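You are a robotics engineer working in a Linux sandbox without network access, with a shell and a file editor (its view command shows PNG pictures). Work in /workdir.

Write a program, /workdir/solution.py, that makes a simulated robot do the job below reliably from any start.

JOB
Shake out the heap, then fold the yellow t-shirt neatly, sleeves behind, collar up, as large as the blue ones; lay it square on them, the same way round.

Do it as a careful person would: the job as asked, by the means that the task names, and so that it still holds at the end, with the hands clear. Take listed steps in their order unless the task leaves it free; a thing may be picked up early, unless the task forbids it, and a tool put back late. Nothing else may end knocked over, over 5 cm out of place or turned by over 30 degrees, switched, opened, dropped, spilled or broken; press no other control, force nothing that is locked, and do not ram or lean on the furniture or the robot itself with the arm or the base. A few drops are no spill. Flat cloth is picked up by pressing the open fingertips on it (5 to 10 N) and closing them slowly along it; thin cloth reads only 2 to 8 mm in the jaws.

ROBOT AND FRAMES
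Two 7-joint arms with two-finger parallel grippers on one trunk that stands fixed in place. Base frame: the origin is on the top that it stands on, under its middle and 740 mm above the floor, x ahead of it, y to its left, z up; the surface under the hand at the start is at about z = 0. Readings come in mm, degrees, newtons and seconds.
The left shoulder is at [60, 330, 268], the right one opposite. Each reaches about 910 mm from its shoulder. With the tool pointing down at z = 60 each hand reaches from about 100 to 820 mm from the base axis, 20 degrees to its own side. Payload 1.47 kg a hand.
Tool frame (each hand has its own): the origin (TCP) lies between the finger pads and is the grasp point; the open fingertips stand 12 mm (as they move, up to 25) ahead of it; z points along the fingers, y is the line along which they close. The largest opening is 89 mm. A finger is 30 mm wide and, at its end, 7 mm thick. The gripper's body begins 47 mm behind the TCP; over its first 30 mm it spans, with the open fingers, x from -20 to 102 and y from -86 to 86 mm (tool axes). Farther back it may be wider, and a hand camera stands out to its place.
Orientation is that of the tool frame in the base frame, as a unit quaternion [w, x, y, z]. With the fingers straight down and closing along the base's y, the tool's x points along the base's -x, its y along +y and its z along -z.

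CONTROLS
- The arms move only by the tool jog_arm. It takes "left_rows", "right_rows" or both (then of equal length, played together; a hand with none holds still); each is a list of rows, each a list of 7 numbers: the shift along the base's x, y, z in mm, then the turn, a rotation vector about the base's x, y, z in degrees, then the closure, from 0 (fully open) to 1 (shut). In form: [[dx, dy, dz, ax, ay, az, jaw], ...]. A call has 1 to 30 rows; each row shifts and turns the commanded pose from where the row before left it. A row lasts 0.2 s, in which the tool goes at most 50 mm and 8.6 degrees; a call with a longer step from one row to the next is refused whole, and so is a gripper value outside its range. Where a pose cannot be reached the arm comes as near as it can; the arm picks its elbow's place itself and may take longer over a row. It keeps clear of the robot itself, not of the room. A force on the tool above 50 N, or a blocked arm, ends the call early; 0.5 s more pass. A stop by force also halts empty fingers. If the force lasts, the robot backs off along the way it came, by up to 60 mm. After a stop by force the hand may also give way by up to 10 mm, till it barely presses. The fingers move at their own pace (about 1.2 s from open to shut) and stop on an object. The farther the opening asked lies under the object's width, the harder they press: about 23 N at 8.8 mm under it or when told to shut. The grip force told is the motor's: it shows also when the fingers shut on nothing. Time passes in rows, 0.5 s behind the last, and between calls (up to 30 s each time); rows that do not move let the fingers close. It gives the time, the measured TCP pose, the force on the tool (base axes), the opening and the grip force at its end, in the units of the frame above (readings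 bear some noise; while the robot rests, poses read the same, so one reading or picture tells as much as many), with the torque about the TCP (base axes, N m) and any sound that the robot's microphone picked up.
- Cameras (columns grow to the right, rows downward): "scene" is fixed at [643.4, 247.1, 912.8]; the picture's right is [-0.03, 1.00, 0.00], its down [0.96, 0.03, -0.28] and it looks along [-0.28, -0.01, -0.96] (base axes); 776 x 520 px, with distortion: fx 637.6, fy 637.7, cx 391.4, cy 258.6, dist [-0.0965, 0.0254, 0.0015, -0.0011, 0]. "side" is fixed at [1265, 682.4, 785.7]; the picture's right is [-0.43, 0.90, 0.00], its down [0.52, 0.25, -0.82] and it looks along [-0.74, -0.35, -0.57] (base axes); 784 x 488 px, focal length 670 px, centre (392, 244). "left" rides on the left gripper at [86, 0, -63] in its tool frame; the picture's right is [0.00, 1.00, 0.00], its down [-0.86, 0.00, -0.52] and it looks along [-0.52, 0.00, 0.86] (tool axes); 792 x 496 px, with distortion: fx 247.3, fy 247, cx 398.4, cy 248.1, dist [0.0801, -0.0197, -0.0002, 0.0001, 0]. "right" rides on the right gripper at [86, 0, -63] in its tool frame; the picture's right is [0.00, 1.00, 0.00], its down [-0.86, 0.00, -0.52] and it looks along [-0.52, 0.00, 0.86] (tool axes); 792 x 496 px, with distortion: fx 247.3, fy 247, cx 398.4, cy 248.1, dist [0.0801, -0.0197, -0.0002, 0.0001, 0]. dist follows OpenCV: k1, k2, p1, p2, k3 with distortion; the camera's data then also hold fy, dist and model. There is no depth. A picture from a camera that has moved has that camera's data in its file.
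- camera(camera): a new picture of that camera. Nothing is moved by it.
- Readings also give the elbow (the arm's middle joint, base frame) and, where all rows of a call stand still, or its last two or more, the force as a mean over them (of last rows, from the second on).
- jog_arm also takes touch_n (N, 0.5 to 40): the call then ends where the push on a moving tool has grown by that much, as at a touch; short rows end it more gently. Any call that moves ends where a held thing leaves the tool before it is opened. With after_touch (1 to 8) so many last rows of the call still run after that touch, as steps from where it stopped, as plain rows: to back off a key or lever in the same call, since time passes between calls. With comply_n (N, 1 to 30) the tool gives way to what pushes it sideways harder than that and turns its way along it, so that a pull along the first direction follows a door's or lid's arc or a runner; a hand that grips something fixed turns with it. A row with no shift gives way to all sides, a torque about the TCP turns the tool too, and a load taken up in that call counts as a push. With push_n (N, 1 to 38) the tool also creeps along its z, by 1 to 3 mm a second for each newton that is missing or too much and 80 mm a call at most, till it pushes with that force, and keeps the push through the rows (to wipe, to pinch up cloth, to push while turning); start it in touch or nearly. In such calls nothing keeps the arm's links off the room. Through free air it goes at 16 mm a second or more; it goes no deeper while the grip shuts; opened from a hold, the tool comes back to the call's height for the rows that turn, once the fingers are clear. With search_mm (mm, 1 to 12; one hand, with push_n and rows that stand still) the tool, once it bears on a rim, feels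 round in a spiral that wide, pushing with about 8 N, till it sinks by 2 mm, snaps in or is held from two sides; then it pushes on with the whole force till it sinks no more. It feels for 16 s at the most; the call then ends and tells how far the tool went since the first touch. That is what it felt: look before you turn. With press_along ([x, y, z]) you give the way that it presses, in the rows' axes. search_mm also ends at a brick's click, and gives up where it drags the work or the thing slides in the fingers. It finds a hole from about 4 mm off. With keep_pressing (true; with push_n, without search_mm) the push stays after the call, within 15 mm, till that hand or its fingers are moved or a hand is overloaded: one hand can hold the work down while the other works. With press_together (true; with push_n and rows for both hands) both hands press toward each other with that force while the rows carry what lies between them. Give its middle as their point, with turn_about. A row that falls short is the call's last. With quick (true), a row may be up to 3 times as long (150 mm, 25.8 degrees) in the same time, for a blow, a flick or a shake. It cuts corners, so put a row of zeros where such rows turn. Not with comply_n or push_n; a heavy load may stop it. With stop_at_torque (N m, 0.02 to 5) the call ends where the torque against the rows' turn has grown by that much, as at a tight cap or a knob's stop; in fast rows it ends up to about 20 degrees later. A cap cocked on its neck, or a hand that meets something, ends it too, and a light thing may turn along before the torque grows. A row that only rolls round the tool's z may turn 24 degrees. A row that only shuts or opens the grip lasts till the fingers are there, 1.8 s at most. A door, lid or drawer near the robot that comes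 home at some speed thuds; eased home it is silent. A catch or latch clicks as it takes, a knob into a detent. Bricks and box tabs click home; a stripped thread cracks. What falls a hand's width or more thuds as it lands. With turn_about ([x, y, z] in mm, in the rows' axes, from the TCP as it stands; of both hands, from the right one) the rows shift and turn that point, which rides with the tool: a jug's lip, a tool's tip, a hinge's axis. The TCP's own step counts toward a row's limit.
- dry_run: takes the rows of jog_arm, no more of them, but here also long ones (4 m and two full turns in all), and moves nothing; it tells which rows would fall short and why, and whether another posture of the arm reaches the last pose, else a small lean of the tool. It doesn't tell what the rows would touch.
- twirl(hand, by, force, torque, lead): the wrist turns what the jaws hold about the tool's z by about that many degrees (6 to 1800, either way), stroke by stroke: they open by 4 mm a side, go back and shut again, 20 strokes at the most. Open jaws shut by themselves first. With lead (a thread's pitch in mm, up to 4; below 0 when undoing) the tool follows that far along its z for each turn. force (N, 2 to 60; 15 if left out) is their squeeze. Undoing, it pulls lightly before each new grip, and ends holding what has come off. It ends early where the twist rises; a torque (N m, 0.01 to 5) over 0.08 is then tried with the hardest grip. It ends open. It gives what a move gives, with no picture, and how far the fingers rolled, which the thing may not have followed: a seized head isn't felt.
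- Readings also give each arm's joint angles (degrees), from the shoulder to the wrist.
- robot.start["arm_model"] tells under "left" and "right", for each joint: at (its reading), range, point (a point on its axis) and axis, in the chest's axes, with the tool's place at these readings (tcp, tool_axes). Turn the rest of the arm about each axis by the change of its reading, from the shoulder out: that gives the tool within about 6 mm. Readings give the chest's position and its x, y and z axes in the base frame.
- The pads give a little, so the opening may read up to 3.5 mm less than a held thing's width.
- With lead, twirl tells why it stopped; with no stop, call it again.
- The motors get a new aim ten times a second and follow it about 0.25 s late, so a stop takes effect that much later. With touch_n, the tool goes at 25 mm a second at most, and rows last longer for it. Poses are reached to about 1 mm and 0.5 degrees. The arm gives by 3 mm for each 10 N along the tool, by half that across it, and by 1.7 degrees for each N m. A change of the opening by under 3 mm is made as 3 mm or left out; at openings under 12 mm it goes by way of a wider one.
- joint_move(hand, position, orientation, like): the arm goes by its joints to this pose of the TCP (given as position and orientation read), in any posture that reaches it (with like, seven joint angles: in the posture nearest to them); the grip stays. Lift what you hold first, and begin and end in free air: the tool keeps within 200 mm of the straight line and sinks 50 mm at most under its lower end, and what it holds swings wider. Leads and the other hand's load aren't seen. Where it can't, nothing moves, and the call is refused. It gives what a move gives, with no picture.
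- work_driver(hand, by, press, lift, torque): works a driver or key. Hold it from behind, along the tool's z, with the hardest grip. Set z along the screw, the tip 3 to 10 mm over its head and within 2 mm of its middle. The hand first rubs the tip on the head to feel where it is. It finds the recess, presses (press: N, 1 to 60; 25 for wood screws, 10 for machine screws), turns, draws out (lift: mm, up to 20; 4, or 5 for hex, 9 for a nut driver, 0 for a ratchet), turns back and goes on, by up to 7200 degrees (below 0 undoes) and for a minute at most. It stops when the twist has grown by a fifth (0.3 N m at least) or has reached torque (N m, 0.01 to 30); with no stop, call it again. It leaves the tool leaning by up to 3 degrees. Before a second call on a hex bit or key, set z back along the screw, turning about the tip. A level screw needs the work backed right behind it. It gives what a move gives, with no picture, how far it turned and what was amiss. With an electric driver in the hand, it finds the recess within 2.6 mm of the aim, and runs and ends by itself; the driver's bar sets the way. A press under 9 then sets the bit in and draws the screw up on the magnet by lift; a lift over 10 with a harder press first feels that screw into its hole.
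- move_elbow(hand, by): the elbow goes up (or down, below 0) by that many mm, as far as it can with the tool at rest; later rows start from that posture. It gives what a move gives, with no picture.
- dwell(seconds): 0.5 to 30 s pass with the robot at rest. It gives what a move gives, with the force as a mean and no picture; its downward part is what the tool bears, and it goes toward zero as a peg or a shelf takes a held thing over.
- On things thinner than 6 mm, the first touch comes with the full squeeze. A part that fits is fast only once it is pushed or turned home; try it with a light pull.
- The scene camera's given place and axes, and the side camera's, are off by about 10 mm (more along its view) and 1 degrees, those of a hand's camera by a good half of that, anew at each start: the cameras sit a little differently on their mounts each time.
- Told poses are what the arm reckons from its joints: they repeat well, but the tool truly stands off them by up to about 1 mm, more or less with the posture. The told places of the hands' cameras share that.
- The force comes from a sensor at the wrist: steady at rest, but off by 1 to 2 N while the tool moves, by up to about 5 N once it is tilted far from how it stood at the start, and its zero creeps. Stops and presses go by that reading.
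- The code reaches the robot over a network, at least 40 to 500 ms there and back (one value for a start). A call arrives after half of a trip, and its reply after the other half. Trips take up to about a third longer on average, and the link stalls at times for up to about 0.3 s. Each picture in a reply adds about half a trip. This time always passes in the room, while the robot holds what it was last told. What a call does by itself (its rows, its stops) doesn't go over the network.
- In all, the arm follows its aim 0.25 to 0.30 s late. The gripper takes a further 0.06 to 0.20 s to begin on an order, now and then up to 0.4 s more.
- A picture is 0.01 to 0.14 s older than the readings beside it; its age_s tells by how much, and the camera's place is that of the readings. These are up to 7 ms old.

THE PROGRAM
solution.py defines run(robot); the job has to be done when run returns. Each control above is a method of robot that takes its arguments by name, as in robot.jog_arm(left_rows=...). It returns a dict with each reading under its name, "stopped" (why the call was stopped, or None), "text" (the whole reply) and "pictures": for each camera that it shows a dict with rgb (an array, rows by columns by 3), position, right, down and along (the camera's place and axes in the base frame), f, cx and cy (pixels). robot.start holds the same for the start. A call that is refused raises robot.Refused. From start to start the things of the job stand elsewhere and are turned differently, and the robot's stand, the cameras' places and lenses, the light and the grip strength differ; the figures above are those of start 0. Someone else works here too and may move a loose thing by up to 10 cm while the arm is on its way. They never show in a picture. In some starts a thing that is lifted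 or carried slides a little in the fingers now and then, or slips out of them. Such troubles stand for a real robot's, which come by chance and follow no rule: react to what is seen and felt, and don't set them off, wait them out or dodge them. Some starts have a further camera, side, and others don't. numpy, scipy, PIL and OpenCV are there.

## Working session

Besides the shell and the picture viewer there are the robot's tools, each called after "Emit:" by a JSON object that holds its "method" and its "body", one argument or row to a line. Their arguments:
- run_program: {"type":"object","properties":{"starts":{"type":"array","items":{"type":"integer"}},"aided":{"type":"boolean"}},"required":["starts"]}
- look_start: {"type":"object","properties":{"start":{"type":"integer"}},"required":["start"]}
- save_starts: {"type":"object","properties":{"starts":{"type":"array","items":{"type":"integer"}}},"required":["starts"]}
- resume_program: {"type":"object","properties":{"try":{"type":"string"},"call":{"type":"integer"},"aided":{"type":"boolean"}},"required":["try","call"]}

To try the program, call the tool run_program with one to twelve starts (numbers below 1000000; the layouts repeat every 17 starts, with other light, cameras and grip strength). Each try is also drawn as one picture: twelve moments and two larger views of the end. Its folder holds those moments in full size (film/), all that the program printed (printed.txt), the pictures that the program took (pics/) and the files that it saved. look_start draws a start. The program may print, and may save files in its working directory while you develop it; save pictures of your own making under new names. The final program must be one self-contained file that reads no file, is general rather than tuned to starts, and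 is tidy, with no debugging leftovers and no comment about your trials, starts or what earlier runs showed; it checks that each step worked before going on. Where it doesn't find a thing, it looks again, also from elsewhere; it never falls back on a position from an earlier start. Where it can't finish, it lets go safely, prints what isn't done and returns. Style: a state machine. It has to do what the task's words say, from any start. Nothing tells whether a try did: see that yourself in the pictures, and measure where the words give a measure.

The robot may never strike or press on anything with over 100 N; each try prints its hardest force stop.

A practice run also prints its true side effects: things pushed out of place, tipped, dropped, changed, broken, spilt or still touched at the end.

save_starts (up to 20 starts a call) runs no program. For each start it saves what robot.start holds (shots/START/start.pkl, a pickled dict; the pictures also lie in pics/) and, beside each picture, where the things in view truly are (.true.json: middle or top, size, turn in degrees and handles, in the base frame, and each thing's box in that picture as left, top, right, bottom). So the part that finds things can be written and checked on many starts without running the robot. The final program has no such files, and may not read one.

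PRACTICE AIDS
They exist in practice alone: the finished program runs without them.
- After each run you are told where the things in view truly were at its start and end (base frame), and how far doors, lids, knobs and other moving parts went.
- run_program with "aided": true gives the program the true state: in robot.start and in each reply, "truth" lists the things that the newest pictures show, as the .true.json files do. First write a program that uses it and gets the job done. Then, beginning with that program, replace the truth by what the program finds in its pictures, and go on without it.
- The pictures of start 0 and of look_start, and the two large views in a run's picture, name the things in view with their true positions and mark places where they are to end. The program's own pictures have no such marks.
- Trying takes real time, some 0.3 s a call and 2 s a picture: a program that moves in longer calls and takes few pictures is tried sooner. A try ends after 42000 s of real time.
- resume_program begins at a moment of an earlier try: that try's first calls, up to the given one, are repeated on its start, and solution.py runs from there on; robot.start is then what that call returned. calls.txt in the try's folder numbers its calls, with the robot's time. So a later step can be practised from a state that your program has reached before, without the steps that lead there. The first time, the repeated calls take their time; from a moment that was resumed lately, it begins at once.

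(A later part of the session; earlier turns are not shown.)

```bash
cd /workdir; cat src/a_geom.py src/b_arm.py
```

```text
import base64
import itertools
from enum import Enum

import cv2
import numpy as np
from scipy import ndimage as ndi
from scipy.optimize import least_squares
from scipy.spatial.transform import Rotation

HANDS = ("left", "right")
UP = np.array([0.0, 0.0, 1.0])
CORNERS = np.array([(-1, -1), (1, -1), (1, 1), (-1, 1)])


class Trouble(Exception):
    """A step did not work; the state machine looks again and goes on from what it sees."""


class NoWay(Trouble):
    """The arms cannot do a step where the shirt lies."""


class Unfinished(Exception):
    """The job cannot be finished."""


# ---------------------------------------------------------------- geometry

def other(hand):
    return "left" if hand == "right" else "right"


def norm(v):
    return np.linalg.norm(v, axis=-1)


def unit(v):
    v = np.asarray(v, float)
    return v / np.maximum(norm(v), 1e-9)[..., None]


def heading(degrees):
    """The level unit vector at this angle from the base's x."""
    a = np.radians(degrees)
    return np.stack([np.cos(a), np.sin(a), 0 * a], -1)


def bearing(v):
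    return np.degrees(np.arctan2(v[..., 1], v[..., 0]))


def wrap(degrees):
    return (degrees + 180) % 360 - 180


def at_height(p, z):
    return np.array([p[0], p[1], z], float)


def spin(rotvec):
    """Rotation matrices of rotation vectors (radians)."""
    rotvec = np.asarray(rotvec, float)
    return Rotation.from_rotvec(rotvec.reshape(-1, 3)).as_matrix().reshape(rotvec.shape + (3,))


def turn_between(a, b):
    """The rotation vectors that take frames a to frames b."""
    m = b @ np.swapaxes(a, -1, -2)
    return Rotation.from_matrix(m.reshape(-1, 3, 3)).as_rotvec().reshape(m.shape[:-1])


def tool_down(yaw, lean=0.0, toward=0.0):
    """Fingers down with the tool's x at this yaw, then leant so that they point toward a bearing."""
    x = heading(yaw)
    frame = np.stack([x, np.cross(-UP, x), 0 * x - UP], -1)
    return spin(np.radians(lean)[..., None] * np.cross(-UP, heading(toward))) @ frame


def segment_distance(p, a, b):
    a, b = np.asarray(a, float), np.asarray(b, float)
    t = np.clip((p - a) @ (b - a) / max((b - a) @ (b - a), 1e-9), 0, 1)
    return norm(p - a - t[..., None] * (b - a))


class Frame:
    """Level axes of a shirt: up points to its collar, side to the right of that. May stand for many at once."""

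    def __init__(self, origin, angle):
        self.origin, self.angle = np.asarray(origin, float) * [1, 1, 0], angle
        self.up, self.side = heading(angle), heading(angle - 90)

    def __getitem__(self, index):
        return Frame(self.origin[index], self.angle[index])

    def at(self, local):
        """The places of points given as (side, up)."""
        local = np.asarray(local, float)
        origin = self.origin if local.ndim == 1 else self.origin[..., None, :]
        return origin + local @ np.stack([self.side, self.up], -2)

    def local(self, points):
        offset = points - self.origin
        return np.stack([(offset * self.side).sum(-1), (offset * self.up).sum(-1)], -1)


class Box(Frame):
    """A folded shirt or a pile of them, with its origin in the middle; the size is width and length."""

    def __init__(self, origin, angle, size, height=0.0):
        super().__init__(origin, angle)
        self.size, self.height = np.array(size, float), height

    def __getitem__(self, index):
        return Box(self.origin[index], self.angle[index], self.size, self.height)

    def facing(self, angle):
        """The same rectangle, with that one of its four edges up which is nearest to the angle."""
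        quarters = round(wrap(angle - self.angle) / 90)
        return Box(self.origin, self.angle + 90 * quarters, np.roll(self.size, quarters), self.height)

    def toward(self, goal, share):
        """Where it is after a share of the arc to the goal, turning evenly about one point."""
        turn, chord = wrap(goal.angle - self.angle), goal.origin - self.origin
        length = norm(chord) * share * np.sinc(share * turn / 360) / np.sinc(turn / 360)
        shift = length[..., None] * heading(bearing(chord) + (share - 1) * turn / 2)
        return Box(self.origin + shift, self.angle + share * turn, self.size)

    def outside(self, points):
        beyond = np.abs(self.local(points)) - self.size / 2
        return norm(np.maximum(beyond, 0)) + np.minimum(beyond.max(-1), 0)

    def corners(self, margin=0.0):
        return self.at(CORNERS * (self.size / 2 + margin))


class View:
    """A picture with its camera's data."""

    def __init__(self, picture):
        self.rgb = picture["rgb"]
        self.position = np.array(picture["position"], float)
        self.axes = np.array([picture["right"], picture["down"], picture["along"]], float)
        self.lens = np.array([[picture["f"], 0, picture["cx"]],
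                              [0, picture.get("fy", picture["f"]), picture["cy"]], [0, 0, 1.0]])
        self.dist = np.array(picture.get("dist", np.zeros(5)), float)

    def pixels(self, local):
        """Pixels of points given in the camera's axes; far outside the picture where not in view."""
        z = np.maximum(local[..., 2], 1e-3)
        x, y = local[..., 0] / z, local[..., 1] / z
        r2 = np.minimum(x * x + y * y, 100)
        (fx, _, cx), (_, fy, cy) = self.lens[:2]
        k1, k2, p1, p2, k3 = self.dist
        gain = 1 + r2 * (k1 + r2 * (k2 + r2 * k3))
        u = fx * (x * gain + 2 * p1 * x * y + p2 * (r2 + 2 * x * x)) + cx
        v = fy * (y * gain + p1 * (r2 + 2 * y * y) + 2 * p2 * x * y) + cy
        ahead = (local[..., 2] > 1) & (r2 < 1.1 * (cx * cx + cy * cy) / fx ** 2 + 0.1)
        return np.where(ahead[..., None], np.stack([u, v], -1), -999).astype(np.float32)

    def project(self, points):
        return self.pixels((points - self.position) @ self.axes.T)

    def holds(self, pixels):
        return ((pixels > 2) & (pixels < np.array(self.rgb.shape[1::-1]) - 3)).all(-1)


# ---------------------------------------------------------------- the arms and the room

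# Spheres round the right arm standing upright: link, place from the shoulder, radius. The left is its mirror image.
LINK_SPHERES = np.array([
    (0, 0, 0, -225, 54), (0, 0, 0, -150, 46), (0, 0, 0, -70, 46), (0, 0, 15, 0, 50),
    (1, 0, 75, 0, 52), (1, 0, 80, 65, 50), (1, 0, 65, 135, 52), (1, 0, 0, 155, 48),
    (2, 10, 0, 225, 48), (2, 52, 15, 293, 48), (2, 52, -30, 293, 48),
    (3, 52, -80, 293, 48), (3, 15, -80, 345, 48), (3, -25, -60, 390, 48), (3, -25, 0, 400, 47),
    (4, -25, 0, 470, 44), (4, -25, -50, 555, 40), (4, -25, -55, 635, 42),
    (5, -25, 0, 635, 45), (5, -101, 0, 625, 48), (5, -101, 0, 700, 46)], float)
# A hand's place is that of its shut fingertips, this far ahead of the TCP.
TIP = 25.0
# Spheres round the gripper and its camera, in tool axes from the fingertips.
TOOL_SPHERES = np.array([(0, 0, -155, 52), (0, 0, -110, 48), (0, 52, -73, 30), (0, -52, -73, 30),
                         (86, 0, -88, 24), (-45, 0, -115, 25), (0, 0, -35, 22)], float)
RADII = np.r_[LINK_SPHERES[:, 4], TOOL_SPHERES[:, 3]]
SHOULDER, WRIST, GRIPPER = 8, 17, len(LINK_SPHERES)   # where these parts end or begin among the spheres
POLE = [((0, 0, 0), (0, 0, 60), 50), ((45, 0, 100), (-100, 0, 100), 32),
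        ((-5, 0, 120), (-160, 0, 780), 24), ((-110, -25, 825), (-110, 25, 825), 75)]
TABLE_LENGTH, TABLE_DEPTH = 1430.0, 810.0
SHELF_DEPTH, SHELF_HEIGHT, SHELF_MARGIN = 300.0, 678.0, 30.0


class Arm:
    """Kinematics of one arm, for many postures at once (radians)."""

    def __init__(self, model, chest, mirrored):
        self.at = np.radians(model["at"])
        self.limits = np.radians(model["range"])
        self.points = np.array(model["point"]) + chest
        self.axes = unit(model["axis"])
        self.base = at_height(self.points[0], 0)
        self.tool = Rotation.from_matrix(np.array(model["tool_axes"]).T).as_matrix()
        self.tip = np.array(model["tcp"]) + chest + TIP * self.tool[:, 2]
        self.cross = np.array([np.cross(np.eye(3), a) for a in self.axes])
        self.cross2 = self.cross @ self.cross
        turns, shifts = self.chain(np.zeros((1, 7)))
        link = LINK_SPHERES[:, 0].astype(int)
        upright = self.points[0] + LINK_SPHERES[:, 1:4] * [1, -1 if mirrored else 1, 1]
        self.link = np.r_[link, np.full(len(TOOL_SPHERES), 6)]
        self.centres = np.r_[np.einsum("sab,sa->sb", turns[0, link], upright - shifts[0, link]),
                             self.tip + TOOL_SPHERES[:, :3] @ self.tool.T]

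    def chain(self, q):
        d = (q - self.at)[..., None, None]
        turns = np.eye(3) + np.sin(d) * self.cross + (1 - np.cos(d)) * self.cross2
        shifts = self.points[..., None] - turns @ self.points[..., None]
        for j in range(1, 7):
            shifts[:, j] = shifts[:, j - 1] + turns[:, j - 1] @ shifts[:, j]
            turns[:, j] = turns[:, j - 1] @ turns[:, j]
        return turns, shifts[..., 0]

    def pose(self, q):
        turns, shifts = self.chain(q)
        return turns[:, 6] @ self.tip + shifts[:, 6], turns[:, 6] @ self.tool

    def spheres(self, q):
        turns, shifts = self.chain(q)
        return np.einsum("nsab,sb->nsa", turns[:, self.link], self.centres) + shifts[:, self.link]

    def follow(self, q, position, frame, steps):
        """Go toward tool poses with the least joint motion, as the arm's controller does. Also gives the miss."""
        for _ in range(steps):
            turns, shifts = self.chain(q)
            tip = turns[:, 6] @ self.tip + shifts[:, 6]
            axes = (turns @ self.axes[..., None])[..., 0]
            levers = tip[:, None] - (turns @ self.points[..., None])[..., 0] - shifts
            jacobian = np.concatenate([np.cross(axes, levers), 200 * axes], 2)
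            m = frame @ np.swapaxes(turns[:, 6] @ self.tool, 1, 2)
            twist = np.stack([m[:, 2, 1] - m[:, 1, 2], m[:, 0, 2] - m[:, 2, 0], m[:, 1, 0] - m[:, 0, 1]], 1) / 2
            angle = np.arctan2(norm(twist), (np.einsum("nii->n", m) - 1) / 2)
            error = np.c_[position - tip, 200 * unit(twist) * angle[:, None]]
            gram = np.swapaxes(jacobian, 1, 2) @ jacobian + 30 * np.eye(6)
            dq = (jacobian @ np.linalg.solve(gram, error[..., None]))[..., 0]
            dq *= np.minimum(1, 0.5 / np.maximum(np.abs(dq).max(1), 1e-9))[:, None]
            q = np.clip(q + dq, self.limits[:, 0], self.limits[:, 1])
        return q, norm(error)

    def postures(self, position, frame, swivel):
        """An elbow-up posture for each tool pose, with the elbow swung out by about so much. Also gives the miss."""
        wrist = position - 272 * frame[:, :, 2] - self.points[0]
        around = np.arctan2(wrist[:, 1], wrist[:, 0])
        reach = np.clip(norm(wrist) - 50, 120, 620)
        hand = self.axes[0, 2]
        q = np.zeros((len(position), 7))
        q[:, 2] = swivel
        q[:, 0] = hand * around - 0.7 * q[:, 2]
        q[:, 3] = 0.4 + np.arccos((reach ** 2 - 298 ** 2 - 351 ** 2) / (2 * 298 * 351))
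        q[:, 1] = np.arctan2(norm(wrist[:, :2]), wrist[:, 2]) - 0.5 * q[:, 3]
        q[:, 5] = np.pi - q[:, 1] - q[:, 3]
        twist = turn_between(self.pose(q)[1], frame)
        q[:, 6] = -hand * twist[:, 2]
        return self.follow(np.clip(q, self.limits[:, 0], self.limits[:, 1]), position, frame, 14)


class Room:
    """The table, with a wall and shelves along one side, a wall at one end and a fan off the other."""

    def __init__(self, angle, end, wall):
        self.axes = np.array([heading(angle), heading(angle + 90), UP])   # to the free end, to the wall, up
        self.end, self.wall = end, wall
        self.pile = None

    def on_table(self, points):
        """How far inside the table's outline the points lie."""
        u, v = points @ self.axes[0] - self.end, points @ self.axes[1] - self.wall
        return np.minimum(np.minimum(-u, u + TABLE_LENGTH), np.minimum(-v, v + TABLE_DEPTH))

    def from_walls(self, points):
        return np.minimum(self.wall - points @ self.axes[1], points @ self.axes[0] - self.end + TABLE_LENGTH)

    def ground(self, points):
        """The height at which cloth would lie at these points: it drapes down from the pile."""
        if self.pile is None:
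            return 0 * points[..., 0]
        return self.pile.height * np.clip(0.85 - self.pile.outside(points) / 50, 0, 1)

    def gaps(self, centres):
        """The gap between each sphere of an arm and the nearest fixed thing."""
        u, v, z = np.moveaxis(centres @ self.axes.T - [self.end, self.wall, 0], -1, 0)
        beside, below = np.maximum(-SHELF_DEPTH - v, 0), np.maximum(SHELF_HEIGHT - z, 0)
        shelf = np.sqrt(beside ** 2 + below ** 2 + np.maximum(u - 10, 0) ** 2)
        along = np.maximum(np.minimum(np.abs(u + 215), np.abs(u + TABLE_LENGTH - 215)) - 25, 0)
        bracket = np.sqrt(along ** 2 + np.maximum(-255 - v, 0) ** 2 + np.maximum(SHELF_HEIGHT - 25 - z, 0) ** 2)
        fan = np.sqrt((u - 470) ** 2 + (v + 420) ** 2 + (z - 250) ** 2) - 260
        gap = np.minimum.reduce([shelf - SHELF_MARGIN, bracket - SHELF_MARGIN / 2, fan, -v, u + TABLE_LENGTH])
        for a, b, radius in POLE:
            gap = np.minimum(gap, segment_distance(centres, a, b) - radius)
        floor = np.hypot(z - self.ground(centres), np.minimum(self.on_table(centres), 0))
        gap[..., SHOULDER:-1] = np.minimum(gap, floor + 12)[..., SHOULDER:-1]
        return gap - RADII


def sphere_gaps(a, a_radii, b, b_radii):
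    """For each sphere of a, the gap to the nearest of b."""
    squares = (a * a).sum(-1)[..., None] + (b * b).sum(-1)[..., None, :] - 2 * a @ np.swapaxes(b, -1, -2)
    return (np.sqrt(np.maximum(squares, 0)) - b_radii).min(-1) - a_radii


def easy_lean(away):
    """How far the tool had best lean outward at points this far from its arm's foot: more where high or far."""
    radius, z = norm(away[..., :2]), away[..., 2]
    return np.maximum(np.clip((z - 200) * 0.22, 0, 75) * np.clip((radius - 220) / 250, 0, 1),
                      np.clip((np.hypot(radius, 0.5 * z) - 660) * 0.27, 0, 70))


class Planner:
    """Finds postures and paths that keep the arms off the room, the pole and each other."""

    def __init__(self, arms, room):
        self.arms, self.room = arms, room
        self.rng = np.random.default_rng(0)
        # What stays of an arm wherever it is moved aside: its column and the room round its shoulder.
        rank = np.arange(len(RADII))
        column = np.where(rank[:, None] < 4, UP * (45 + 70 * rank[:, None]),
                          55 * heading(60.0 * rank) + UP * (270 + 60 * ((rank[:, None] - 4) // 6)))
        self.columns = {hand: arm.base + column for hand, arm in arms.items()}

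    def clearance(self, hand, q, others=None):
        """The least gap in each posture; others are the other arm's spheres."""
        centres = self.arms[hand].spheres(q)
        gap = self.room.gaps(centres)[:, 4:].min(1)
        own = sphere_gaps(centres[:, WRIST:], RADII[WRIST:], centres[:, :SHOULDER + 1], RADII[:SHOULDER + 1])
        gap = np.minimum(gap, own.min(1) + 5)
        if others is not None:
            gap = np.minimum(gap, sphere_gaps(centres, RADII, others, RADII).min(1))
        return gap

    def strain(self, hand, q, miss, others=None):
        """Under 1 for a posture with room to spare, over 10 for one that will not do."""
        limits = self.arms[hand].limits
        spare = np.degrees(np.minimum(q - limits[:, 0], limits[:, 1] - q)).min(1)
        gap = self.clearance(hand, q, others)
        return (np.maximum(40 - gap, 0) / 9) ** 2 + (np.maximum(10 - spare, 0) / 2.5) ** 2 + np.maximum(miss - 3, 0)

    def roll(self, hand, q, positions, frames, others=None):
        """Follow key poses (paths, keys, ...) from postures q. Gives the worst strain and the postures at the keys."""
        arm = self.arms[hand]
        worst = np.zeros(len(q))
        visited = [q]
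        for k in range(1, positions.shape[1]):
            shift, turn = positions[:, k] - positions[:, k - 1], turn_between(frames[:, k - 1], frames[:, k])
            parts = int(np.clip(max(np.median(norm(shift)) / 70, np.median(norm(turn)) / 0.3), 0, 7)) + 1
            for t in np.arange(1, parts + 1) / parts:
                q, miss = arm.follow(q, positions[:, k - 1] + t * shift, spin(t * turn) @ frames[:, k - 1], 3)
                near = others if others is None or others.ndim == 2 else others[k - 1] + t * (others[k] - others[k - 1])
                worst = np.maximum(worst, self.strain(hand, q, miss, near))
            visited.append(q)
        return worst, np.stack(visited, 1)

    def shape(self, hand, keys, others, rounds=7, count=72):
        """Choose the tool's frames along a path, within what each key allows, and the posture to begin in."""
        arm = self.arms[hand]
        positions = np.array([key.position for key in keys])
        yaws = np.array([key.yaw for key in keys])
        loose = np.array([[key.roll, key.pitch, key.swing] for key in keys])
        wanted = np.array([key.frame() for key in keys])
        easy = easy_lean(positions - arm.base)[:, None] * heading(bearing(positions - arm.base) - 90)
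        mean = np.clip(np.einsum("kab,ka->kb", tool_down(yaws), easy), -loose, loose)
        spread = np.minimum(loose, 50) * 0.5
        best = None
        for attempt in range(rounds):
            drift = self.rng.normal(size=(count, 1, 3)) * 0.7 + self.rng.normal(size=(count, len(keys), 3)) * 0.6
            drift[:8] = 0
            offsets = np.clip(mean + spread * drift, -loose, loose)
            if best is not None:
                offsets[0] = best[3]
            axes = np.radians(offsets[..., None, :]) * tool_down(yaws)
            frames = spin(axes[..., 2]) @ spin(axes[..., 0] + axes[..., 1]) @ wanted
            if best is None:
                q, miss = arm.postures(np.tile(positions[0], (count, 1)), frames[:, 0], 0.55 * self.rng.normal(size=count))
            else:
                q = best[2][0] + 0.25 * self.rng.normal(size=(count, 7)) * (np.arange(count) > 0)[:, None]
                q, miss = arm.follow(q, positions[0], frames[:, 0], 7)
            worst, visited = self.roll(hand, q, np.tile(positions, (count, 1, 1)), frames, others)
            worst += np.maximum(miss - 3, 0)
            cost = (worst + 1.5 * ((offsets / np.maximum(loose, 1)) ** 2).mean(1).sum(1)
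                    + 0.25 * np.abs(np.diff(visited, axis=1)).max(2).sum(1) + 0.3 * np.abs(visited[:, 0, 2]))
            order = np.argsort(cost)
            best = worst[order[0]], frames[order[0]], visited[order[0]], offsets[order[0]], cost[order[0]]
            mean = offsets[order[:8]].mean(0)
            spread = 0.5 * spread + 0.6 * offsets[order[:8]].std(0)
            if (attempt >= 2 and best[0] < 0.7) or (attempt >= 2 and best[0] > 400 / attempt):
                break
        return Course(hand, keys, best[1], best[2], best[0], best[4])

    def route(self, hand, start, goal, others, floor):
        """Postures that lead from start to goal by straight joint moves, the hand staying above floor.
        Among the postures tried on the way are some with the arm tucked in, to turn past the pole."""
        arm = self.arms[hand]
        ends = np.array([start, goal])
        at_ends = self.clearance(hand, ends, others)
        floor = min(floor, arm.pose(ends)[0][:, 2].min() - 15)

        def roomy(q):
            """Only near a tight start or goal may the arm be as tight as there."""
            least = (at_ends - 3 + 25 * np.abs(q[:, None] - ends).max(2)).min(1)
            return self.clearance(hand, q, others) > np.minimum(least, 22)

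        def free(a, b):
            q = (a[:, None] + np.linspace(0, 1, 22)[:, None] * (b - a)[:, None]).reshape(-1, 7)
            ok = roomy(q) & (arm.pose(q)[0][:, 2] > floor)
            return ok.reshape(len(a), -1).all(1)

        if free(ends[:1], ends[1:])[0]:
            return [goal]
        trees = [[[start]], [[goal]]]
        for attempt in range(14):
            mix = self.rng.uniform(-0.1, 1.1, size=(150, 7))
            via = start + mix * (goal - start) + self.rng.normal(size=(150, 7)) * (0.2 + 0.06 * attempt)
            if attempt:
                via[:60, 1:6] = np.radians([-42, 0, 156, 0, 66] + self.rng.normal(size=(60, 5)) * [12, 12, 9, 15, 20])
                via[:30, 0] = ends[np.arange(30) % 2, 0] + 0.15 * self.rng.normal(size=30)
            via = np.clip(via, arm.limits[:, 0] + 0.1, arm.limits[:, 1] - 0.1)
            via = via[roomy(via)]
            if not len(via):
                continue
            links = []
            for tree in trees:
                tips = np.array([branch[-1] for branch in tree])
                nearest = np.abs(via[:, None] - tips).max(2).argmin(1)
                links.append((nearest, free(tips[nearest], via)))
            both = np.flatnonzero(links[0][1] & links[1][1])
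            if len(both):
                paths = [trees[0][links[0][0][i]] + [via[i]] + trees[1][links[1][0][i]][::-1] for i in both]
                path = min(paths, key=lambda path: np.abs(np.diff(path, axis=0)).max(1).sum())
                short = [start]
                while len(path) > 1:
                    reached = free(np.tile(path[0], (len(path) - 1, 1)), np.array(path[1:]))
                    path = path[1 + max(np.flatnonzero(reached), default=0):]
                    short.append(path[0])
                return short[1:]
            for tree, (nearest, ok) in zip(trees, links):
                tree += [tree[nearest[i]] + [via[i]] for i in np.flatnonzero(ok)[:25]]
        return None


class Key:
    """A key point of a hand's path. The tool points down at a yaw and leans along a level vector, in degrees.
    The planner may add as much turn about the tool's x (roll), y (pitch) and z (swing) as given."""

    def __init__(self, position, yaw, roll, pitch, swing, lean=0 * UP):
        self.position, self.yaw = np.array(position, float), float(yaw)
        self.roll, self.pitch, self.swing, self.lean = roll, pitch, swing, lean

    def frame(self):
        return tool_down(self.yaw, norm(self.lean), bearing(self.lean))


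class Course:
    """A planned path: its keys with the tool's frame and the arm's posture at each."""

    def __init__(self, hand, keys, frames, postures, strain, cost):
        self.hand, self.frames, self.postures, self.strain, self.cost = hand, frames, postures, strain, cost
        self.positions = np.array([key.position for key in keys])
        self.ok = strain < 10

    def pose(self, index):
        """The tool's pose at a key, or part of the way on to the next."""
        key, share = int(index), index % 1
        if not share:
            return self.positions[key], self.frames[key]
        return (self.positions[key] + share * (self.positions[key + 1] - self.positions[key]),
                spin(share * turn_between(self.frames[key], self.frames[key + 1])) @ self.frames[key])
```

```bash
cd /workdir; cat src/c_body.py src/e_moves.py
```

```text
# ---------------------------------------------------------------- the controls

WIDEST = 89.0


def each(value, hand):
    return value[hand] if isinstance(value, dict) else value


def poses(courses, index):
    return {hand: course.pose(index) for hand, course in courses.items()}


class Body:
    """The robot's controls with its newest readings."""

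    def __init__(self, robot):
        self.robot, self.now = robot, robot.start
        chest = np.array(robot.start["chest position"], float)
        self.arms = {hand: Arm(robot.start["arm_model"][hand], chest, hand == "left") for hand in HANDS}
        self.opening = {hand: WIDEST for hand in HANDS}

    def call(self, control, **arguments):
        self.now = getattr(self.robot, control)(**arguments)
        return self.now

    def look(self, camera):
        return View(self.robot.camera(camera=camera)["pictures"][camera])

    def pose(self, hand):
        w, x, y, z = self.now[hand + "_orientation"]
        frame = Rotation.from_quat([x, y, z, w]).as_matrix()
        return self.now[hand + "_position"] + TIP * frame[:, 2], frame

    def posture(self, hand):
        return np.radians(self.now[hand + "_joint angles"])

    def spheres(self, hand):
        return self.arms[hand].spheres(self.posture(hand)[None])[0]

    def width(self, hand):
        return self.now[hand + "_width"]

    def swing(self, hand, goal, splits=3):
        """Go straight by the joints to a posture, in pieces that keep the tool near a straight line."""
        start = self.posture(hand)
        if np.abs(goal - start).max() < 0.02:
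            return
        steps = np.linspace(0, 1, 13)[:, None]
        path, frames = self.arms[hand].pose(start + steps * (goal - start))
        direct = (segment_distance(path, path[0], path[-1]).max() < 150
                  and path[:, 2].min() > min(path[0, 2], path[-1, 2]) - 35)
        if direct or not splits:
            x, y, z, w = Rotation.from_matrix(frames[-1]).as_quat()
            try:
                reply = self.call("joint_move", hand=hand, position=(path[-1] - TIP * frames[-1, :, 2]).tolist(),
                                  orientation=[float(w), float(x), float(y), float(z)],
                                  like=np.degrees(goal).tolist())
            except self.robot.Refused:
                if not splits:
                    Rows(self, [hand]).to({hand: (path[-1], frames[-1])}).play()
                    return
            else:
                if reply["stopped"]:
                    raise Trouble(f"the {hand} arm was stopped: {reply['stopped']}")
                return
        self.swing(hand, (start + goal) / 2, splits - 1)
        self.swing(hand, goal, splits - 1)


class Rows:
    """Rows for one hand or both, built from poses and then played."""

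    def __init__(self, body, hands):
        self.body = body
        self.poses = {hand: body.pose(hand) for hand in hands}
        self.opening = {hand: body.opening[hand] for hand in hands}
        self.rows = {hand: [] for hand in hands}

    def to(self, poses, speed=240.0, opening=None, least=1):
        """Go to the poses at a speed in mm/s, the jaws going evenly to an opening, or each to its own."""
        shifts = {hand: place - self.poses[hand][0] - TIP * (frame - self.poses[hand][1])[:, 2]
                  for hand, (place, frame) in poses.items()}
        turns = {hand: np.degrees(turn_between(self.poses[hand][1], poses[hand][1])) for hand in poses}
        count = max(least, *(int(np.ceil(max(norm(shifts[hand]) * 5 / speed, norm(turns[hand]) / max(8.2, speed / 30))))
                             for hand in poses))
        for hand in poses:
            goal = self.opening[hand] if opening is None else each(opening, hand)
            for gap in np.linspace(self.opening[hand], goal, count + 1)[1:]:
                self.rows[hand].append(np.r_[shifts[hand] / count, turns[hand] / count, 1 - gap / WIDEST])
            self.poses[hand], self.opening[hand] = poses[hand], goal
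        return self

    def by(self, shift, speed=240.0, opening=None, least=1):
        """Shift all hands alike, or each by its own shift."""
        return self.to({hand: (place + each(shift, hand), frame) for hand, (place, frame) in self.poses.items()},
                       speed, opening, least)

    def along(self, courses, keys, speed):
        for key in keys:
            self.to(poses(courses, key), speed)
        return self

    def rest(self, count):
        return self.by(np.zeros(3), least=count)

    def play(self, **options):
        rows = {hand: np.array(rows) for hand, rows in self.rows.items()}
        for first in range(0, len(next(iter(rows.values()))), 30):
            part = {hand: rows[hand][first:first + 30] for hand in rows}
            if any(norm(r[:, :3]).max() > 49.9 or norm(r[:, 3:6]).max() > 8.5 for r in part.values()):
                options["quick"] = True
            reply = self.body.call("jog_arm", **{hand + "_rows": part[hand].tolist() for hand in part}, **options)
            for hand in part:
                reached = part[hand][-1, 6] == part[hand][0, 6] or not reply["stopped"]
                self.body.opening[hand] = (1 - part[hand][-1, 6]) * WIDEST if reached else self.body.width(hand)
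            if reply["stopped"] and "touch_n" not in options:
                raise Trouble(f"the move was stopped: {reply['stopped']}")
            if reply["stopped"]:
                return
        for hand, (place, _) in self.poses.items():
            if "push_n" not in options and norm(self.body.pose(hand)[0] - place) > 45:
                raise Trouble(f"the {hand} hand did not get where it was sent")


# ---------------------------------------------------------------- moving the hands

PINCH_FORCE, TAUT = 7.0, 3.5
HOVER = 105.0
STEEPEST = 54.0             # the most that the tool may lean in a pinch


class Reach:
    """A coarse table of how hard it is for a hand to be at a place, with its best lean."""
    LEVELS = np.array([5, 140, 280, 420, 560, 700])
    LINE = np.arange(-960, 961, 40.0)

    def __init__(self, planner, hand):
        arm = planner.arms[hand]
        self.base = arm.base
        cells = np.stack(np.meshgrid(self.LINE, self.LINE, self.LEVELS, indexing="ij"), -1)
        near = (norm(cells[..., :2]) < 960) & (planner.room.on_table(cells + arm.base) > -330)
        away = cells[near]
        costs = np.full(len(away), 40.0)
        for extra, swivel in ((0, 0), (25, 0), (-25, 0), (0, 0.6), (0, -0.6), (0, 1.1), (0, -1.1)):
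            hard = (costs > 2) & (norm(away) < (850 if swivel else 1200))
            low, around = away[hard, 2] < 100, bearing(away[hard])
            lean = np.minimum(easy_lean(away[hard]) + extra, np.where(low, STEEPEST, 90))
            q, miss = arm.postures(away[hard] + arm.base, tool_down(around, lean, around), swivel)
            strain = planner.strain(hand, q, miss, planner.columns[other(hand)])
            costs[hard] = np.minimum(costs[hard], strain + (lean / np.where(low, 25, 70)) ** 2 + 2 * swivel ** 2)
        self.costs = np.full(near.shape, 40.0)
        self.costs[near] = np.minimum(costs + (np.maximum(240 - norm(away[:, :2]), 0) / 55) ** 2, 40)

    def cost(self, points):
        x, y, z = np.moveaxis(points - self.base, -1, 0)
        index = [(x - self.LINE[0]) / 40, (y - self.LINE[0]) / 40, np.interp(z, self.LEVELS, range(len(self.LEVELS)))]
        return ndi.map_coordinates(self.costs, np.reshape(index, (3, -1)), order=1, mode="nearest").reshape(x.shape)

    def path_cost(self, paths):
        """The worst cost along paths (..., stages, 3); the arm cannot sweep through the pole."""
        away = paths - self.base
        beside, beyond = away @ np.cross(UP, -self.base) > 0, away @ unit(-self.base) > norm(self.base) - 40
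        swept = (beside[..., 1:] != beside[..., :-1]) & (beyond[..., 1:] | beyond[..., :-1])
        return self.cost(paths).max(-1) + 40 * swept.any(-1)

    def bones(self, points):
        """Roughly where the arm is, from the upper arm to the gripper, with its hand at these points."""
        away, shoulder = points - self.base, self.base + 268 * UP
        lean = np.radians(easy_lean(away))[..., None]
        back = np.cos(lean) * UP - np.sin(lean) * unit(away * [1, 1, 0])
        wrist = points + 272 * back
        span = wrist - shoulder
        rise = np.sqrt(np.maximum(345 ** 2 - norm(span) ** 2 / 4, 0))[..., None]
        elbow = shoulder + 0.46 * span + rise * unit(UP - unit(span) * unit(span)[..., 2:])
        return np.stack([(shoulder + elbow) / 2, elbow, (2 * elbow + wrist) / 3, (elbow + 2 * wrist) / 3, wrist,
                         points + 170 * back, points + 70 * back], -2)


class Grip:
    """A pinch near an edge: the point under the inner finger, which stays where it is, and the way out to the edge."""

    def __init__(self, held, outward, opening, play=10.0):
        self.held, self.outward, self.opening, self.play = held, unit(at_height(outward, 0)), opening, play
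        self.middle = self.held + self.outward * opening / 2

    def yaws(self, base):
        """The tool's yaws that close the jaws across the edge, the easier first. A tool that has to lean
        far must close across its lean instead, so that both fingers touch."""
        radial = bearing(self.held - base)
        turn = wrap(2 * (bearing(self.outward) + 90 - radial)) / 2
        allowed = np.interp(easy_lean(self.middle - base), [3, 15, 35], [90, 45, 12])
        if allowed < 90:
            return [radial + np.clip(turn, -allowed, allowed)]
        return [radial + turn, radial + turn - np.copysign(180, turn)]

    def keys(self, yaw, base):
        pitch = min(22 + easy_lean(self.middle - base), STEEPEST)
        return [Key(self.middle + UP * HOVER, yaw, 12, pitch + 10, self.play + 10), Key(self.middle, yaw, 0, pitch, self.play)]


def lean_apart(keys):
    """Where two hands come close, point their fingers toward each other so that the wrists have room."""
    for pair in zip(*keys.values()) if len(keys) == 2 else ():
        for key, partner in (pair, pair[::-1]):
            toward = (partner.position - key.position) * [1, 1, 0]
            lean = np.clip((230 - norm(toward)) / 5, 0, 18) * unit(toward)
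            key.lean = key.lean + (lean if key.roll else (lean @ heading(key.yaw)) * heading(key.yaw))


class Handler:
    """Moves the hands about, looks with them, pinches cloth and lets it go."""

    def __init__(self, body, room):
        self.body, self.room = body, room
        self.planner = Planner(body.arms, room)
        self.rng = self.planner.rng
        self.reach = {hand: Reach(self.planner, hand) for hand in HANDS}
        self.bases = {hand: arm.base for hand, arm in body.arms.items()}
        self.posts = [(np.zeros(3), 46.0)] + [(base, 52.0) for base in self.bases.values()]
        self.stance = None      # the postures of the last look

    def free(self, points, overlap=0.0):
        """How far the points lie from the walls and the robot's feet, and from the table's edges and the pile,
        which they may overlap by so much."""
        gaps = [norm((points - post)[..., :2]) - radius - 12 for post, radius in self.posts]
        return np.minimum.reduce(gaps + [self.room.from_walls(points), self.room.on_table(points) + 0.7 * overlap,
                                         self.room.pile.outside(points) + overlap])

    def pair_cost(self, left, right):
        """How hard it is for the two hands to go along these paths (..., stages, 3) without the arms meeting."""
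        cost = np.array(self.reach["left"].path_cost(left) + self.reach["right"].path_cost(right))
        near = cost < 40
        left, right = self.reach["left"].bones(left[near]), self.reach["right"].bones(right[near])
        cost[near] += (np.maximum(175 - sphere_gaps(left, 0, right, 0).min((1, 2)), 0) / 20) ** 2
        return cost

    # ---- going about with empty hands

    def steps(self, goals):
        """Joint moves that bring the hands to these postures in turn; where they block each other, one steps aside."""
        body, planner = self.body, self.planner

        def orders():
            yield list(goals.items())
            yield list(goals.items())[::-1]
            for hand in HANDS * 3:
                busy = np.linspace(body.posture(other(hand)), goals[other(hand)], 5)
                refuge = self.aside(hand, busy, False)
                if refuge is not None:
                    yield [(hand, refuge), (other(hand), goals[other(hand)]), (hand, goals[hand])]

        for order in orders():
            stands = {hand: body.posture(hand) for hand in HANDS}
            steps = []
            for hand, goal in order:
                if np.abs(goal - stands[hand]).max() < 0.02:
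                    continue
                others = body.arms[other(hand)].spheres(stands[other(hand)][None])[0]
                clear = planner.clearance(hand, goal[None], others)[0] > 8
                route = planner.route(hand, stands[hand], goal, others, HOVER) if clear else None
                if route is None:
                    break
                steps += [(hand, posture) for posture in route]
                stands[hand] = goal
            else:
                return steps
        raise Trouble("there is no free way for the arms")

    def travel(self, goals):
        """Bring empty hands to these postures, planning anew where an arm comes out otherwise than asked."""
        goals = {**{hand: self.body.posture(hand) for hand in HANDS}, **goals}
        for _ in range(4):
            for hand, posture in self.steps(goals):
                self.body.swing(hand, posture)
                arrived = posture is goals[hand] or np.array_equal(posture, goals[hand])
                if arrived:
                    goals[hand] = self.body.posture(hand)
                if np.abs(self.body.posture(hand) - posture).max() > 0.2:
                    break
            else:
                return
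        raise Trouble("the arms do not take the postures asked")

    def resting(self, hand, count):
        """Postures in which an empty hand may wait, its present one first, and their misses."""
        arm, rng = self.body.arms[hand], self.rng
        around = rng.uniform(-150, 150, count)
        places = arm.base + heading(around) * rng.uniform(220, 500, (count, 1)) + UP * rng.uniform(180, 310, (count, 1))
        q, miss = arm.postures(places, tool_down(around + rng.uniform(-60, 60, count)), rng.normal(0, 0.3, count))
        q[0], miss[0] = self.body.posture(hand), 0
        return q, miss

    def aside(self, hand, postures, carrying=True):
        """A posture for an idle hand, clear of the other arm in these postures and of what hangs from it; or None."""
        arm, now = self.body.arms[hand], self.body.posture(hand)
        q, miss = self.resting(hand, 250)
        busy = self.body.arms[other(hand)].spheres(np.r_[postures, (postures[1:] + postures[:-1]) / 2])[:, 4:]
        cloth = np.array([at_height(p, z) for p in busy[:, -1] for z in np.arange(0, p[2], 130)])
        centres = arm.spheres(q)[:, 4:]
        gap = sphere_gaps(centres, RADII[4:], busy.reshape(-1, 3), np.tile(RADII[4:], len(busy))).min(1)
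        brush = sphere_gaps(centres, RADII[4:], cloth, 0).min(1) if carrying else np.inf
        strain = self.planner.strain(hand, q, miss)
        cost = strain + (np.maximum(70 - gap, 0) / 20) ** 2 + (np.maximum(150 - brush, 0) / 50) ** 2 + self.effort(now, q)
        cost[0] -= 1
        best = cost.argmin()
        return q[best] if gap[best] > 20 and strain[best] < 10 else None

    @staticmethod
    def effort(start, goals):
        """How far the postures are from the start; swinging the whole arm round counts most, above all past the pole."""
        past_pole = (goals[..., 0] + 0.7 * goals[..., 2] > 1.85) != (start[0] + 0.7 * start[2] > 1.85)
        return 0.5 * np.abs(goals - start).max(-1) + 0.8 * (goals[..., 0] - start[0]) ** 2 + 4 * past_pole

    def lookout(self, hand, points, weights, others, watcher=None):
        """A posture in which the hand's camera sees the most of the points, from as steeply above as can be."""
        arm, count = self.body.arms[hand], 260
        middle = np.average(points, 0, weights + 1e-6)
        size = np.clip(norm(points - middle).max(), 170, 330)
        eyes = middle + self.rng.normal(size=(count, 3)) * [130, 130, 0]
        eyes += (arm.base - middle) * self.rng.uniform(0, 0.7, (count, 1)) ** 2
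        eyes[:, 2] = size * self.rng.uniform(1.15, 1.9, count).clip(260 / size, 600 / size)
        level = tool_down(bearing(eyes - arm.base) + self.rng.uniform(-130, 130, count))
        aim = unit(middle + self.rng.normal(size=(count, 3)) * [40, 40, 0] - eyes)
        pivot = np.cross(level @ unit([-0.33, 0, 0.94]), aim)
        frames = spin(unit(pivot) * np.arcsin(norm(pivot))[:, None]) @ level
        places = eyes - frames @ CAMERA_PLACE
        q, miss = arm.postures(places, frames, self.rng.normal(0, 0.3, count))
        if watcher is not None:
            # The second arm may as well stay where it is, or step aside, if it cannot see more.
            q[:40], miss[:40] = self.resting(hand, 40)
            places[:40], frames[:40] = arm.pose(q[:40])
            eyes = places + frames @ CAMERA_PLACE
        centres = arm.spheres(q)
        local = (points - eyes[:, None]) @ frames @ CAMERA_AXES.T
        seen = (np.abs(local[..., 0]) < 1.35 * local[..., 2]) & (np.abs(local[..., 1]) < 0.9 * local[..., 2])
        seen &= unhidden(eyes, points, own_blinds(centres, places, frames))
        seen &= unhidden(eyes, points, POLE_SPHERES if others is None else np.r_[POLE_SPHERES, with_radii(others, RADII + 12)])
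        steep = np.abs(unit(eyes[:, None] - points)[..., 2])
        cost = (self.planner.strain(hand, q, miss, others) + 0.5 * self.effort(self.body.posture(hand), q)
                + 12 * np.average(1 - seen * steep ** 1.5, 1, weights + 1e-6) + 30 * (places[:, 2] < 175))
        if watcher is not None:
            eye, watched = watcher
            cost += 25 * (~unhidden(np.tile(eye, (count, 1)), watched, with_radii(centres, RADII + 20))).mean(1)
        best = cost.argmin()
        return cost[best], q[best], eyes[best], seen[best]

    def view(self, camera):
        """A new picture, with the spheres that may hide things in it."""
        view = self.body.look(camera)
        view.blinds = np.concatenate([POLE_SPHERES] + [
            own_blinds(self.body.spheres(hand), *self.body.pose(hand)) if hand == camera
            else with_radii(self.body.spheres(hand), RADII + 14) for hand in HANDS])
        return view

    def survey(self, points):
        """Views of the points from both hands and from the scene camera, the best first."""
        points = points[self.rng.permutation(len(points))[:90]]
        ones = np.ones(len(points))
        found = {hand: self.lookout(hand, points, ones, None) for hand in HANDS}
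        first = min(HANDS, key=lambda hand: found[hand][0])
        _, posture, eye, seen = found[first]
        others = self.body.arms[first].spheres(posture[None])[0]
        second = self.lookout(other(first), points, ones + 5 * ~seen, others, (eye, points))[1]
        return self.views_from({other(first): second, first: posture})

    def views_from(self, stance):
        """The views with the arms in these postures; that of the arm named last comes first."""
        self.travel(stance)
        self.stance = stance
        return [self.view(camera) for camera in (*reversed(stance), "scene")]

    # ---- pinching and carrying

    def plan(self, keys):
        """Courses along the keys of one hand or both, or None."""
        lean_apart(keys)
        for order in [list(keys), list(keys)[::-1]][:len(keys)]:
            courses, others = {}, self.planner.columns[other(order[0])]
            if len(keys) == 2:
                others = np.array([np.r_[others[:GRIPPER], key.position + TOOL_SPHERES[:, :3] @ key.frame().T]
                                   for key in keys[order[1]]])
            for hand in order:
                courses[hand] = self.planner.shape(hand, keys[hand], others)
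                if not courses[hand].ok:
                    break
                others = self.body.arms[hand].spheres(courses[hand].postures)
            else:
                return courses
            if len(courses) == 1:
                return None
        return None

    def plan_any(self, options, keys_for):
        """The best grips and courses among options, which hold a grip and its aim for each hand; or None."""
        found = []
        for option in options:
            grips = {hand: grip for hand, (grip, _) in option.items()}
            for yaws in itertools.product(*(grip.yaws(self.bases[hand]) for hand, grip in grips.items())):
                courses = self.plan({hand: keys_for(*option[hand], yaw, self.bases[hand]) for hand, yaw in zip(option, yaws)})
                if courses:
                    found.append((sum(course.cost for course in courses.values()), grips, courses))
            if found:
                return min(found, key=lambda plan: plan[0])[1:]
        return None

    def hands_for(self, jobs):
        """Ways to give one or two jobs, each a grip and its aim, to the hands: the easier first, with its cost."""
        places = np.array([[grip.middle] for grip, _ in jobs])
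        if len(jobs) == 1:
            ways = [(self.reach[hand].path_cost(places[0]), {hand: jobs[0]}) for hand in HANDS]
        else:
            ways = zip(self.pair_cost(places, places[::-1]), (dict(zip(HANDS, jobs)), dict(zip(HANDS, jobs[::-1]))))
        return sorted((way for way in ways if way[0] < 38), key=lambda way: way[0])

    def approach(self, courses):
        """Bring the hands to the courses' first key, and an idle one out of the way."""
        goals = {hand: course.postures[0] for hand, course in courses.items()}
        if len(courses) == 1:
            (hand, course), = courses.items()
            goals = {other(hand): self.aside(other(hand), course.postures), **goals}
            if goals[other(hand)] is None:
                raise Trouble("there is no place for the idle arm")
        self.travel(goals)
        if not self.can_follow(courses, 0):
            raise Trouble("the arms cannot do the move from the postures they took")

    def can_follow(self, courses, first):
        """Whether the arms can go on from where they are through the courses' keys from this one on."""
        others = None
        for hand, course in courses.items():
            positions, frames = (np.r_[[now], keys[first:]] for now, keys in zip(self.body.pose(hand), (course.positions, course.frames)))
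            strain, postures = self.planner.roll(hand, self.body.posture(hand)[None], positions[None], frames[None], others)
            if strain[0] > 14:
                return False
            others = self.body.arms[hand].spheres(postures[0])
        return True

    def pinch(self, grips, courses):
        """Come down to the courses' second key and pinch the cloth up."""
        down, openings = poses(courses, 1), {hand: grip.opening for hand, grip in grips.items()}
        near = {hand: (place + 42 * UP, frame) for hand, (place, frame) in down.items()}
        Rows(self.body, courses).to(near, 150, openings, 4).by(-34 * UP, 90).play()
        inward = {hand: frame[:, 1] * (frame[:, 1] @ (grips[hand].held - place)) * 0.8 for hand, (place, frame) in down.items()}
        (Rows(self.body, courses).rest(3).by(inward, opening=7.0, least=5).by(0 * UP, opening=0.0)
         .play(push_n=PINCH_FORCE, press_along=[0, 0, -1]))
        self.check_hold(courses)

    def stretch(self, courses, key):
        """Move the hands apart toward a key till the cloth is taut, and narrow the courses to that span.
        If the arms cannot go on so close together, one of them lets go."""
        rows = Rows(self.body, courses)
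        rows.by({hand: course.positions[key] - course.positions[key - 1] for hand, course in courses.items()}, 50)
        rows.play(touch_n=TAUT)
        span = norm(self.body.pose("left")[0] - self.body.pose("right")[0]) - 8 * bool(self.body.now["stopped"])
        planned = {hand: course.positions for hand, course in courses.items()}
        middle = sum(planned.values()) / 2
        for hand, course in courses.items():
            course.positions = middle + unit(planned[hand] - middle) * span / 2
        if not self.can_follow(courses, key):
            Rows(self.body, [min(HANDS, key=self.body.width)]).by(0 * UP, opening=40.0).play()
            for hand, course in courses.items():
                course.positions = planned[hand]

    def check_hold(self, hands):
        for hand in hands:
            if self.body.width(hand) < 1.0:
                raise Trouble(f"the {hand} hand holds no cloth")

    def let_go(self, courses):
        """Open a little, stroke the pinched cloth flat on the way to the last key but one, and leave by the last."""
        gap = max(self.body.width(hand) for hand in courses) + 24
        (Rows(self.body, courses).by(0.6 * UP, opening=gap, least=2).by(0.4 * UP)
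         .to(poses(courses, -2), 120).to(poses(courses, -1), 250).by(10 * UP, opening=WIDEST).play())

    def let_go_anywhere(self):
        """After a trouble: lower what hangs from the hands, open them and rise clear of the table."""
        body = self.body
        busy = [hand for hand in HANDS if body.opening[hand] < WIDEST - 5 or body.pose(hand)[0][2] < HOVER - 15]
        if not busy:
            return
        for lowering in (True, False):
            places = {hand: body.pose(hand)[0] for hand in busy}
            shifts = {hand: self.vertical(hand, HOVER + 25 - z if (z > HOVER + 25) == lowering else 0.0)
                      for hand, (_, _, z) in places.items()}
            if lowering:
                Rows(body, busy).by(shifts).by(3 * UP, opening=60.0, least=4).play()
            else:
                Rows(body, busy).by(shifts, 150).by(3 * UP, opening=WIDEST, least=2).play()

    def vertical(self, hand, wanted):
        """As much of a shift straight up or down as the arm has room for."""
        place, frame = self.body.pose(hand)
        posture, others = self.body.posture(hand)[None], self.body.spheres(other(hand))
        allowed = max(self.planner.strain(hand, posture, 0, others)[0] + 2, 12)
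        shares = np.linspace(0, 1, 6)
        positions = place + shares[:, None, None] * np.array([0 * UP, wanted * UP])
        worst = self.planner.roll(hand, np.repeat(posture, 6, 0), positions, np.tile(frame, (6, 2, 1, 1)), others)[0]
        return np.max(shares[worst < allowed], initial=0) * wanted * UP
```

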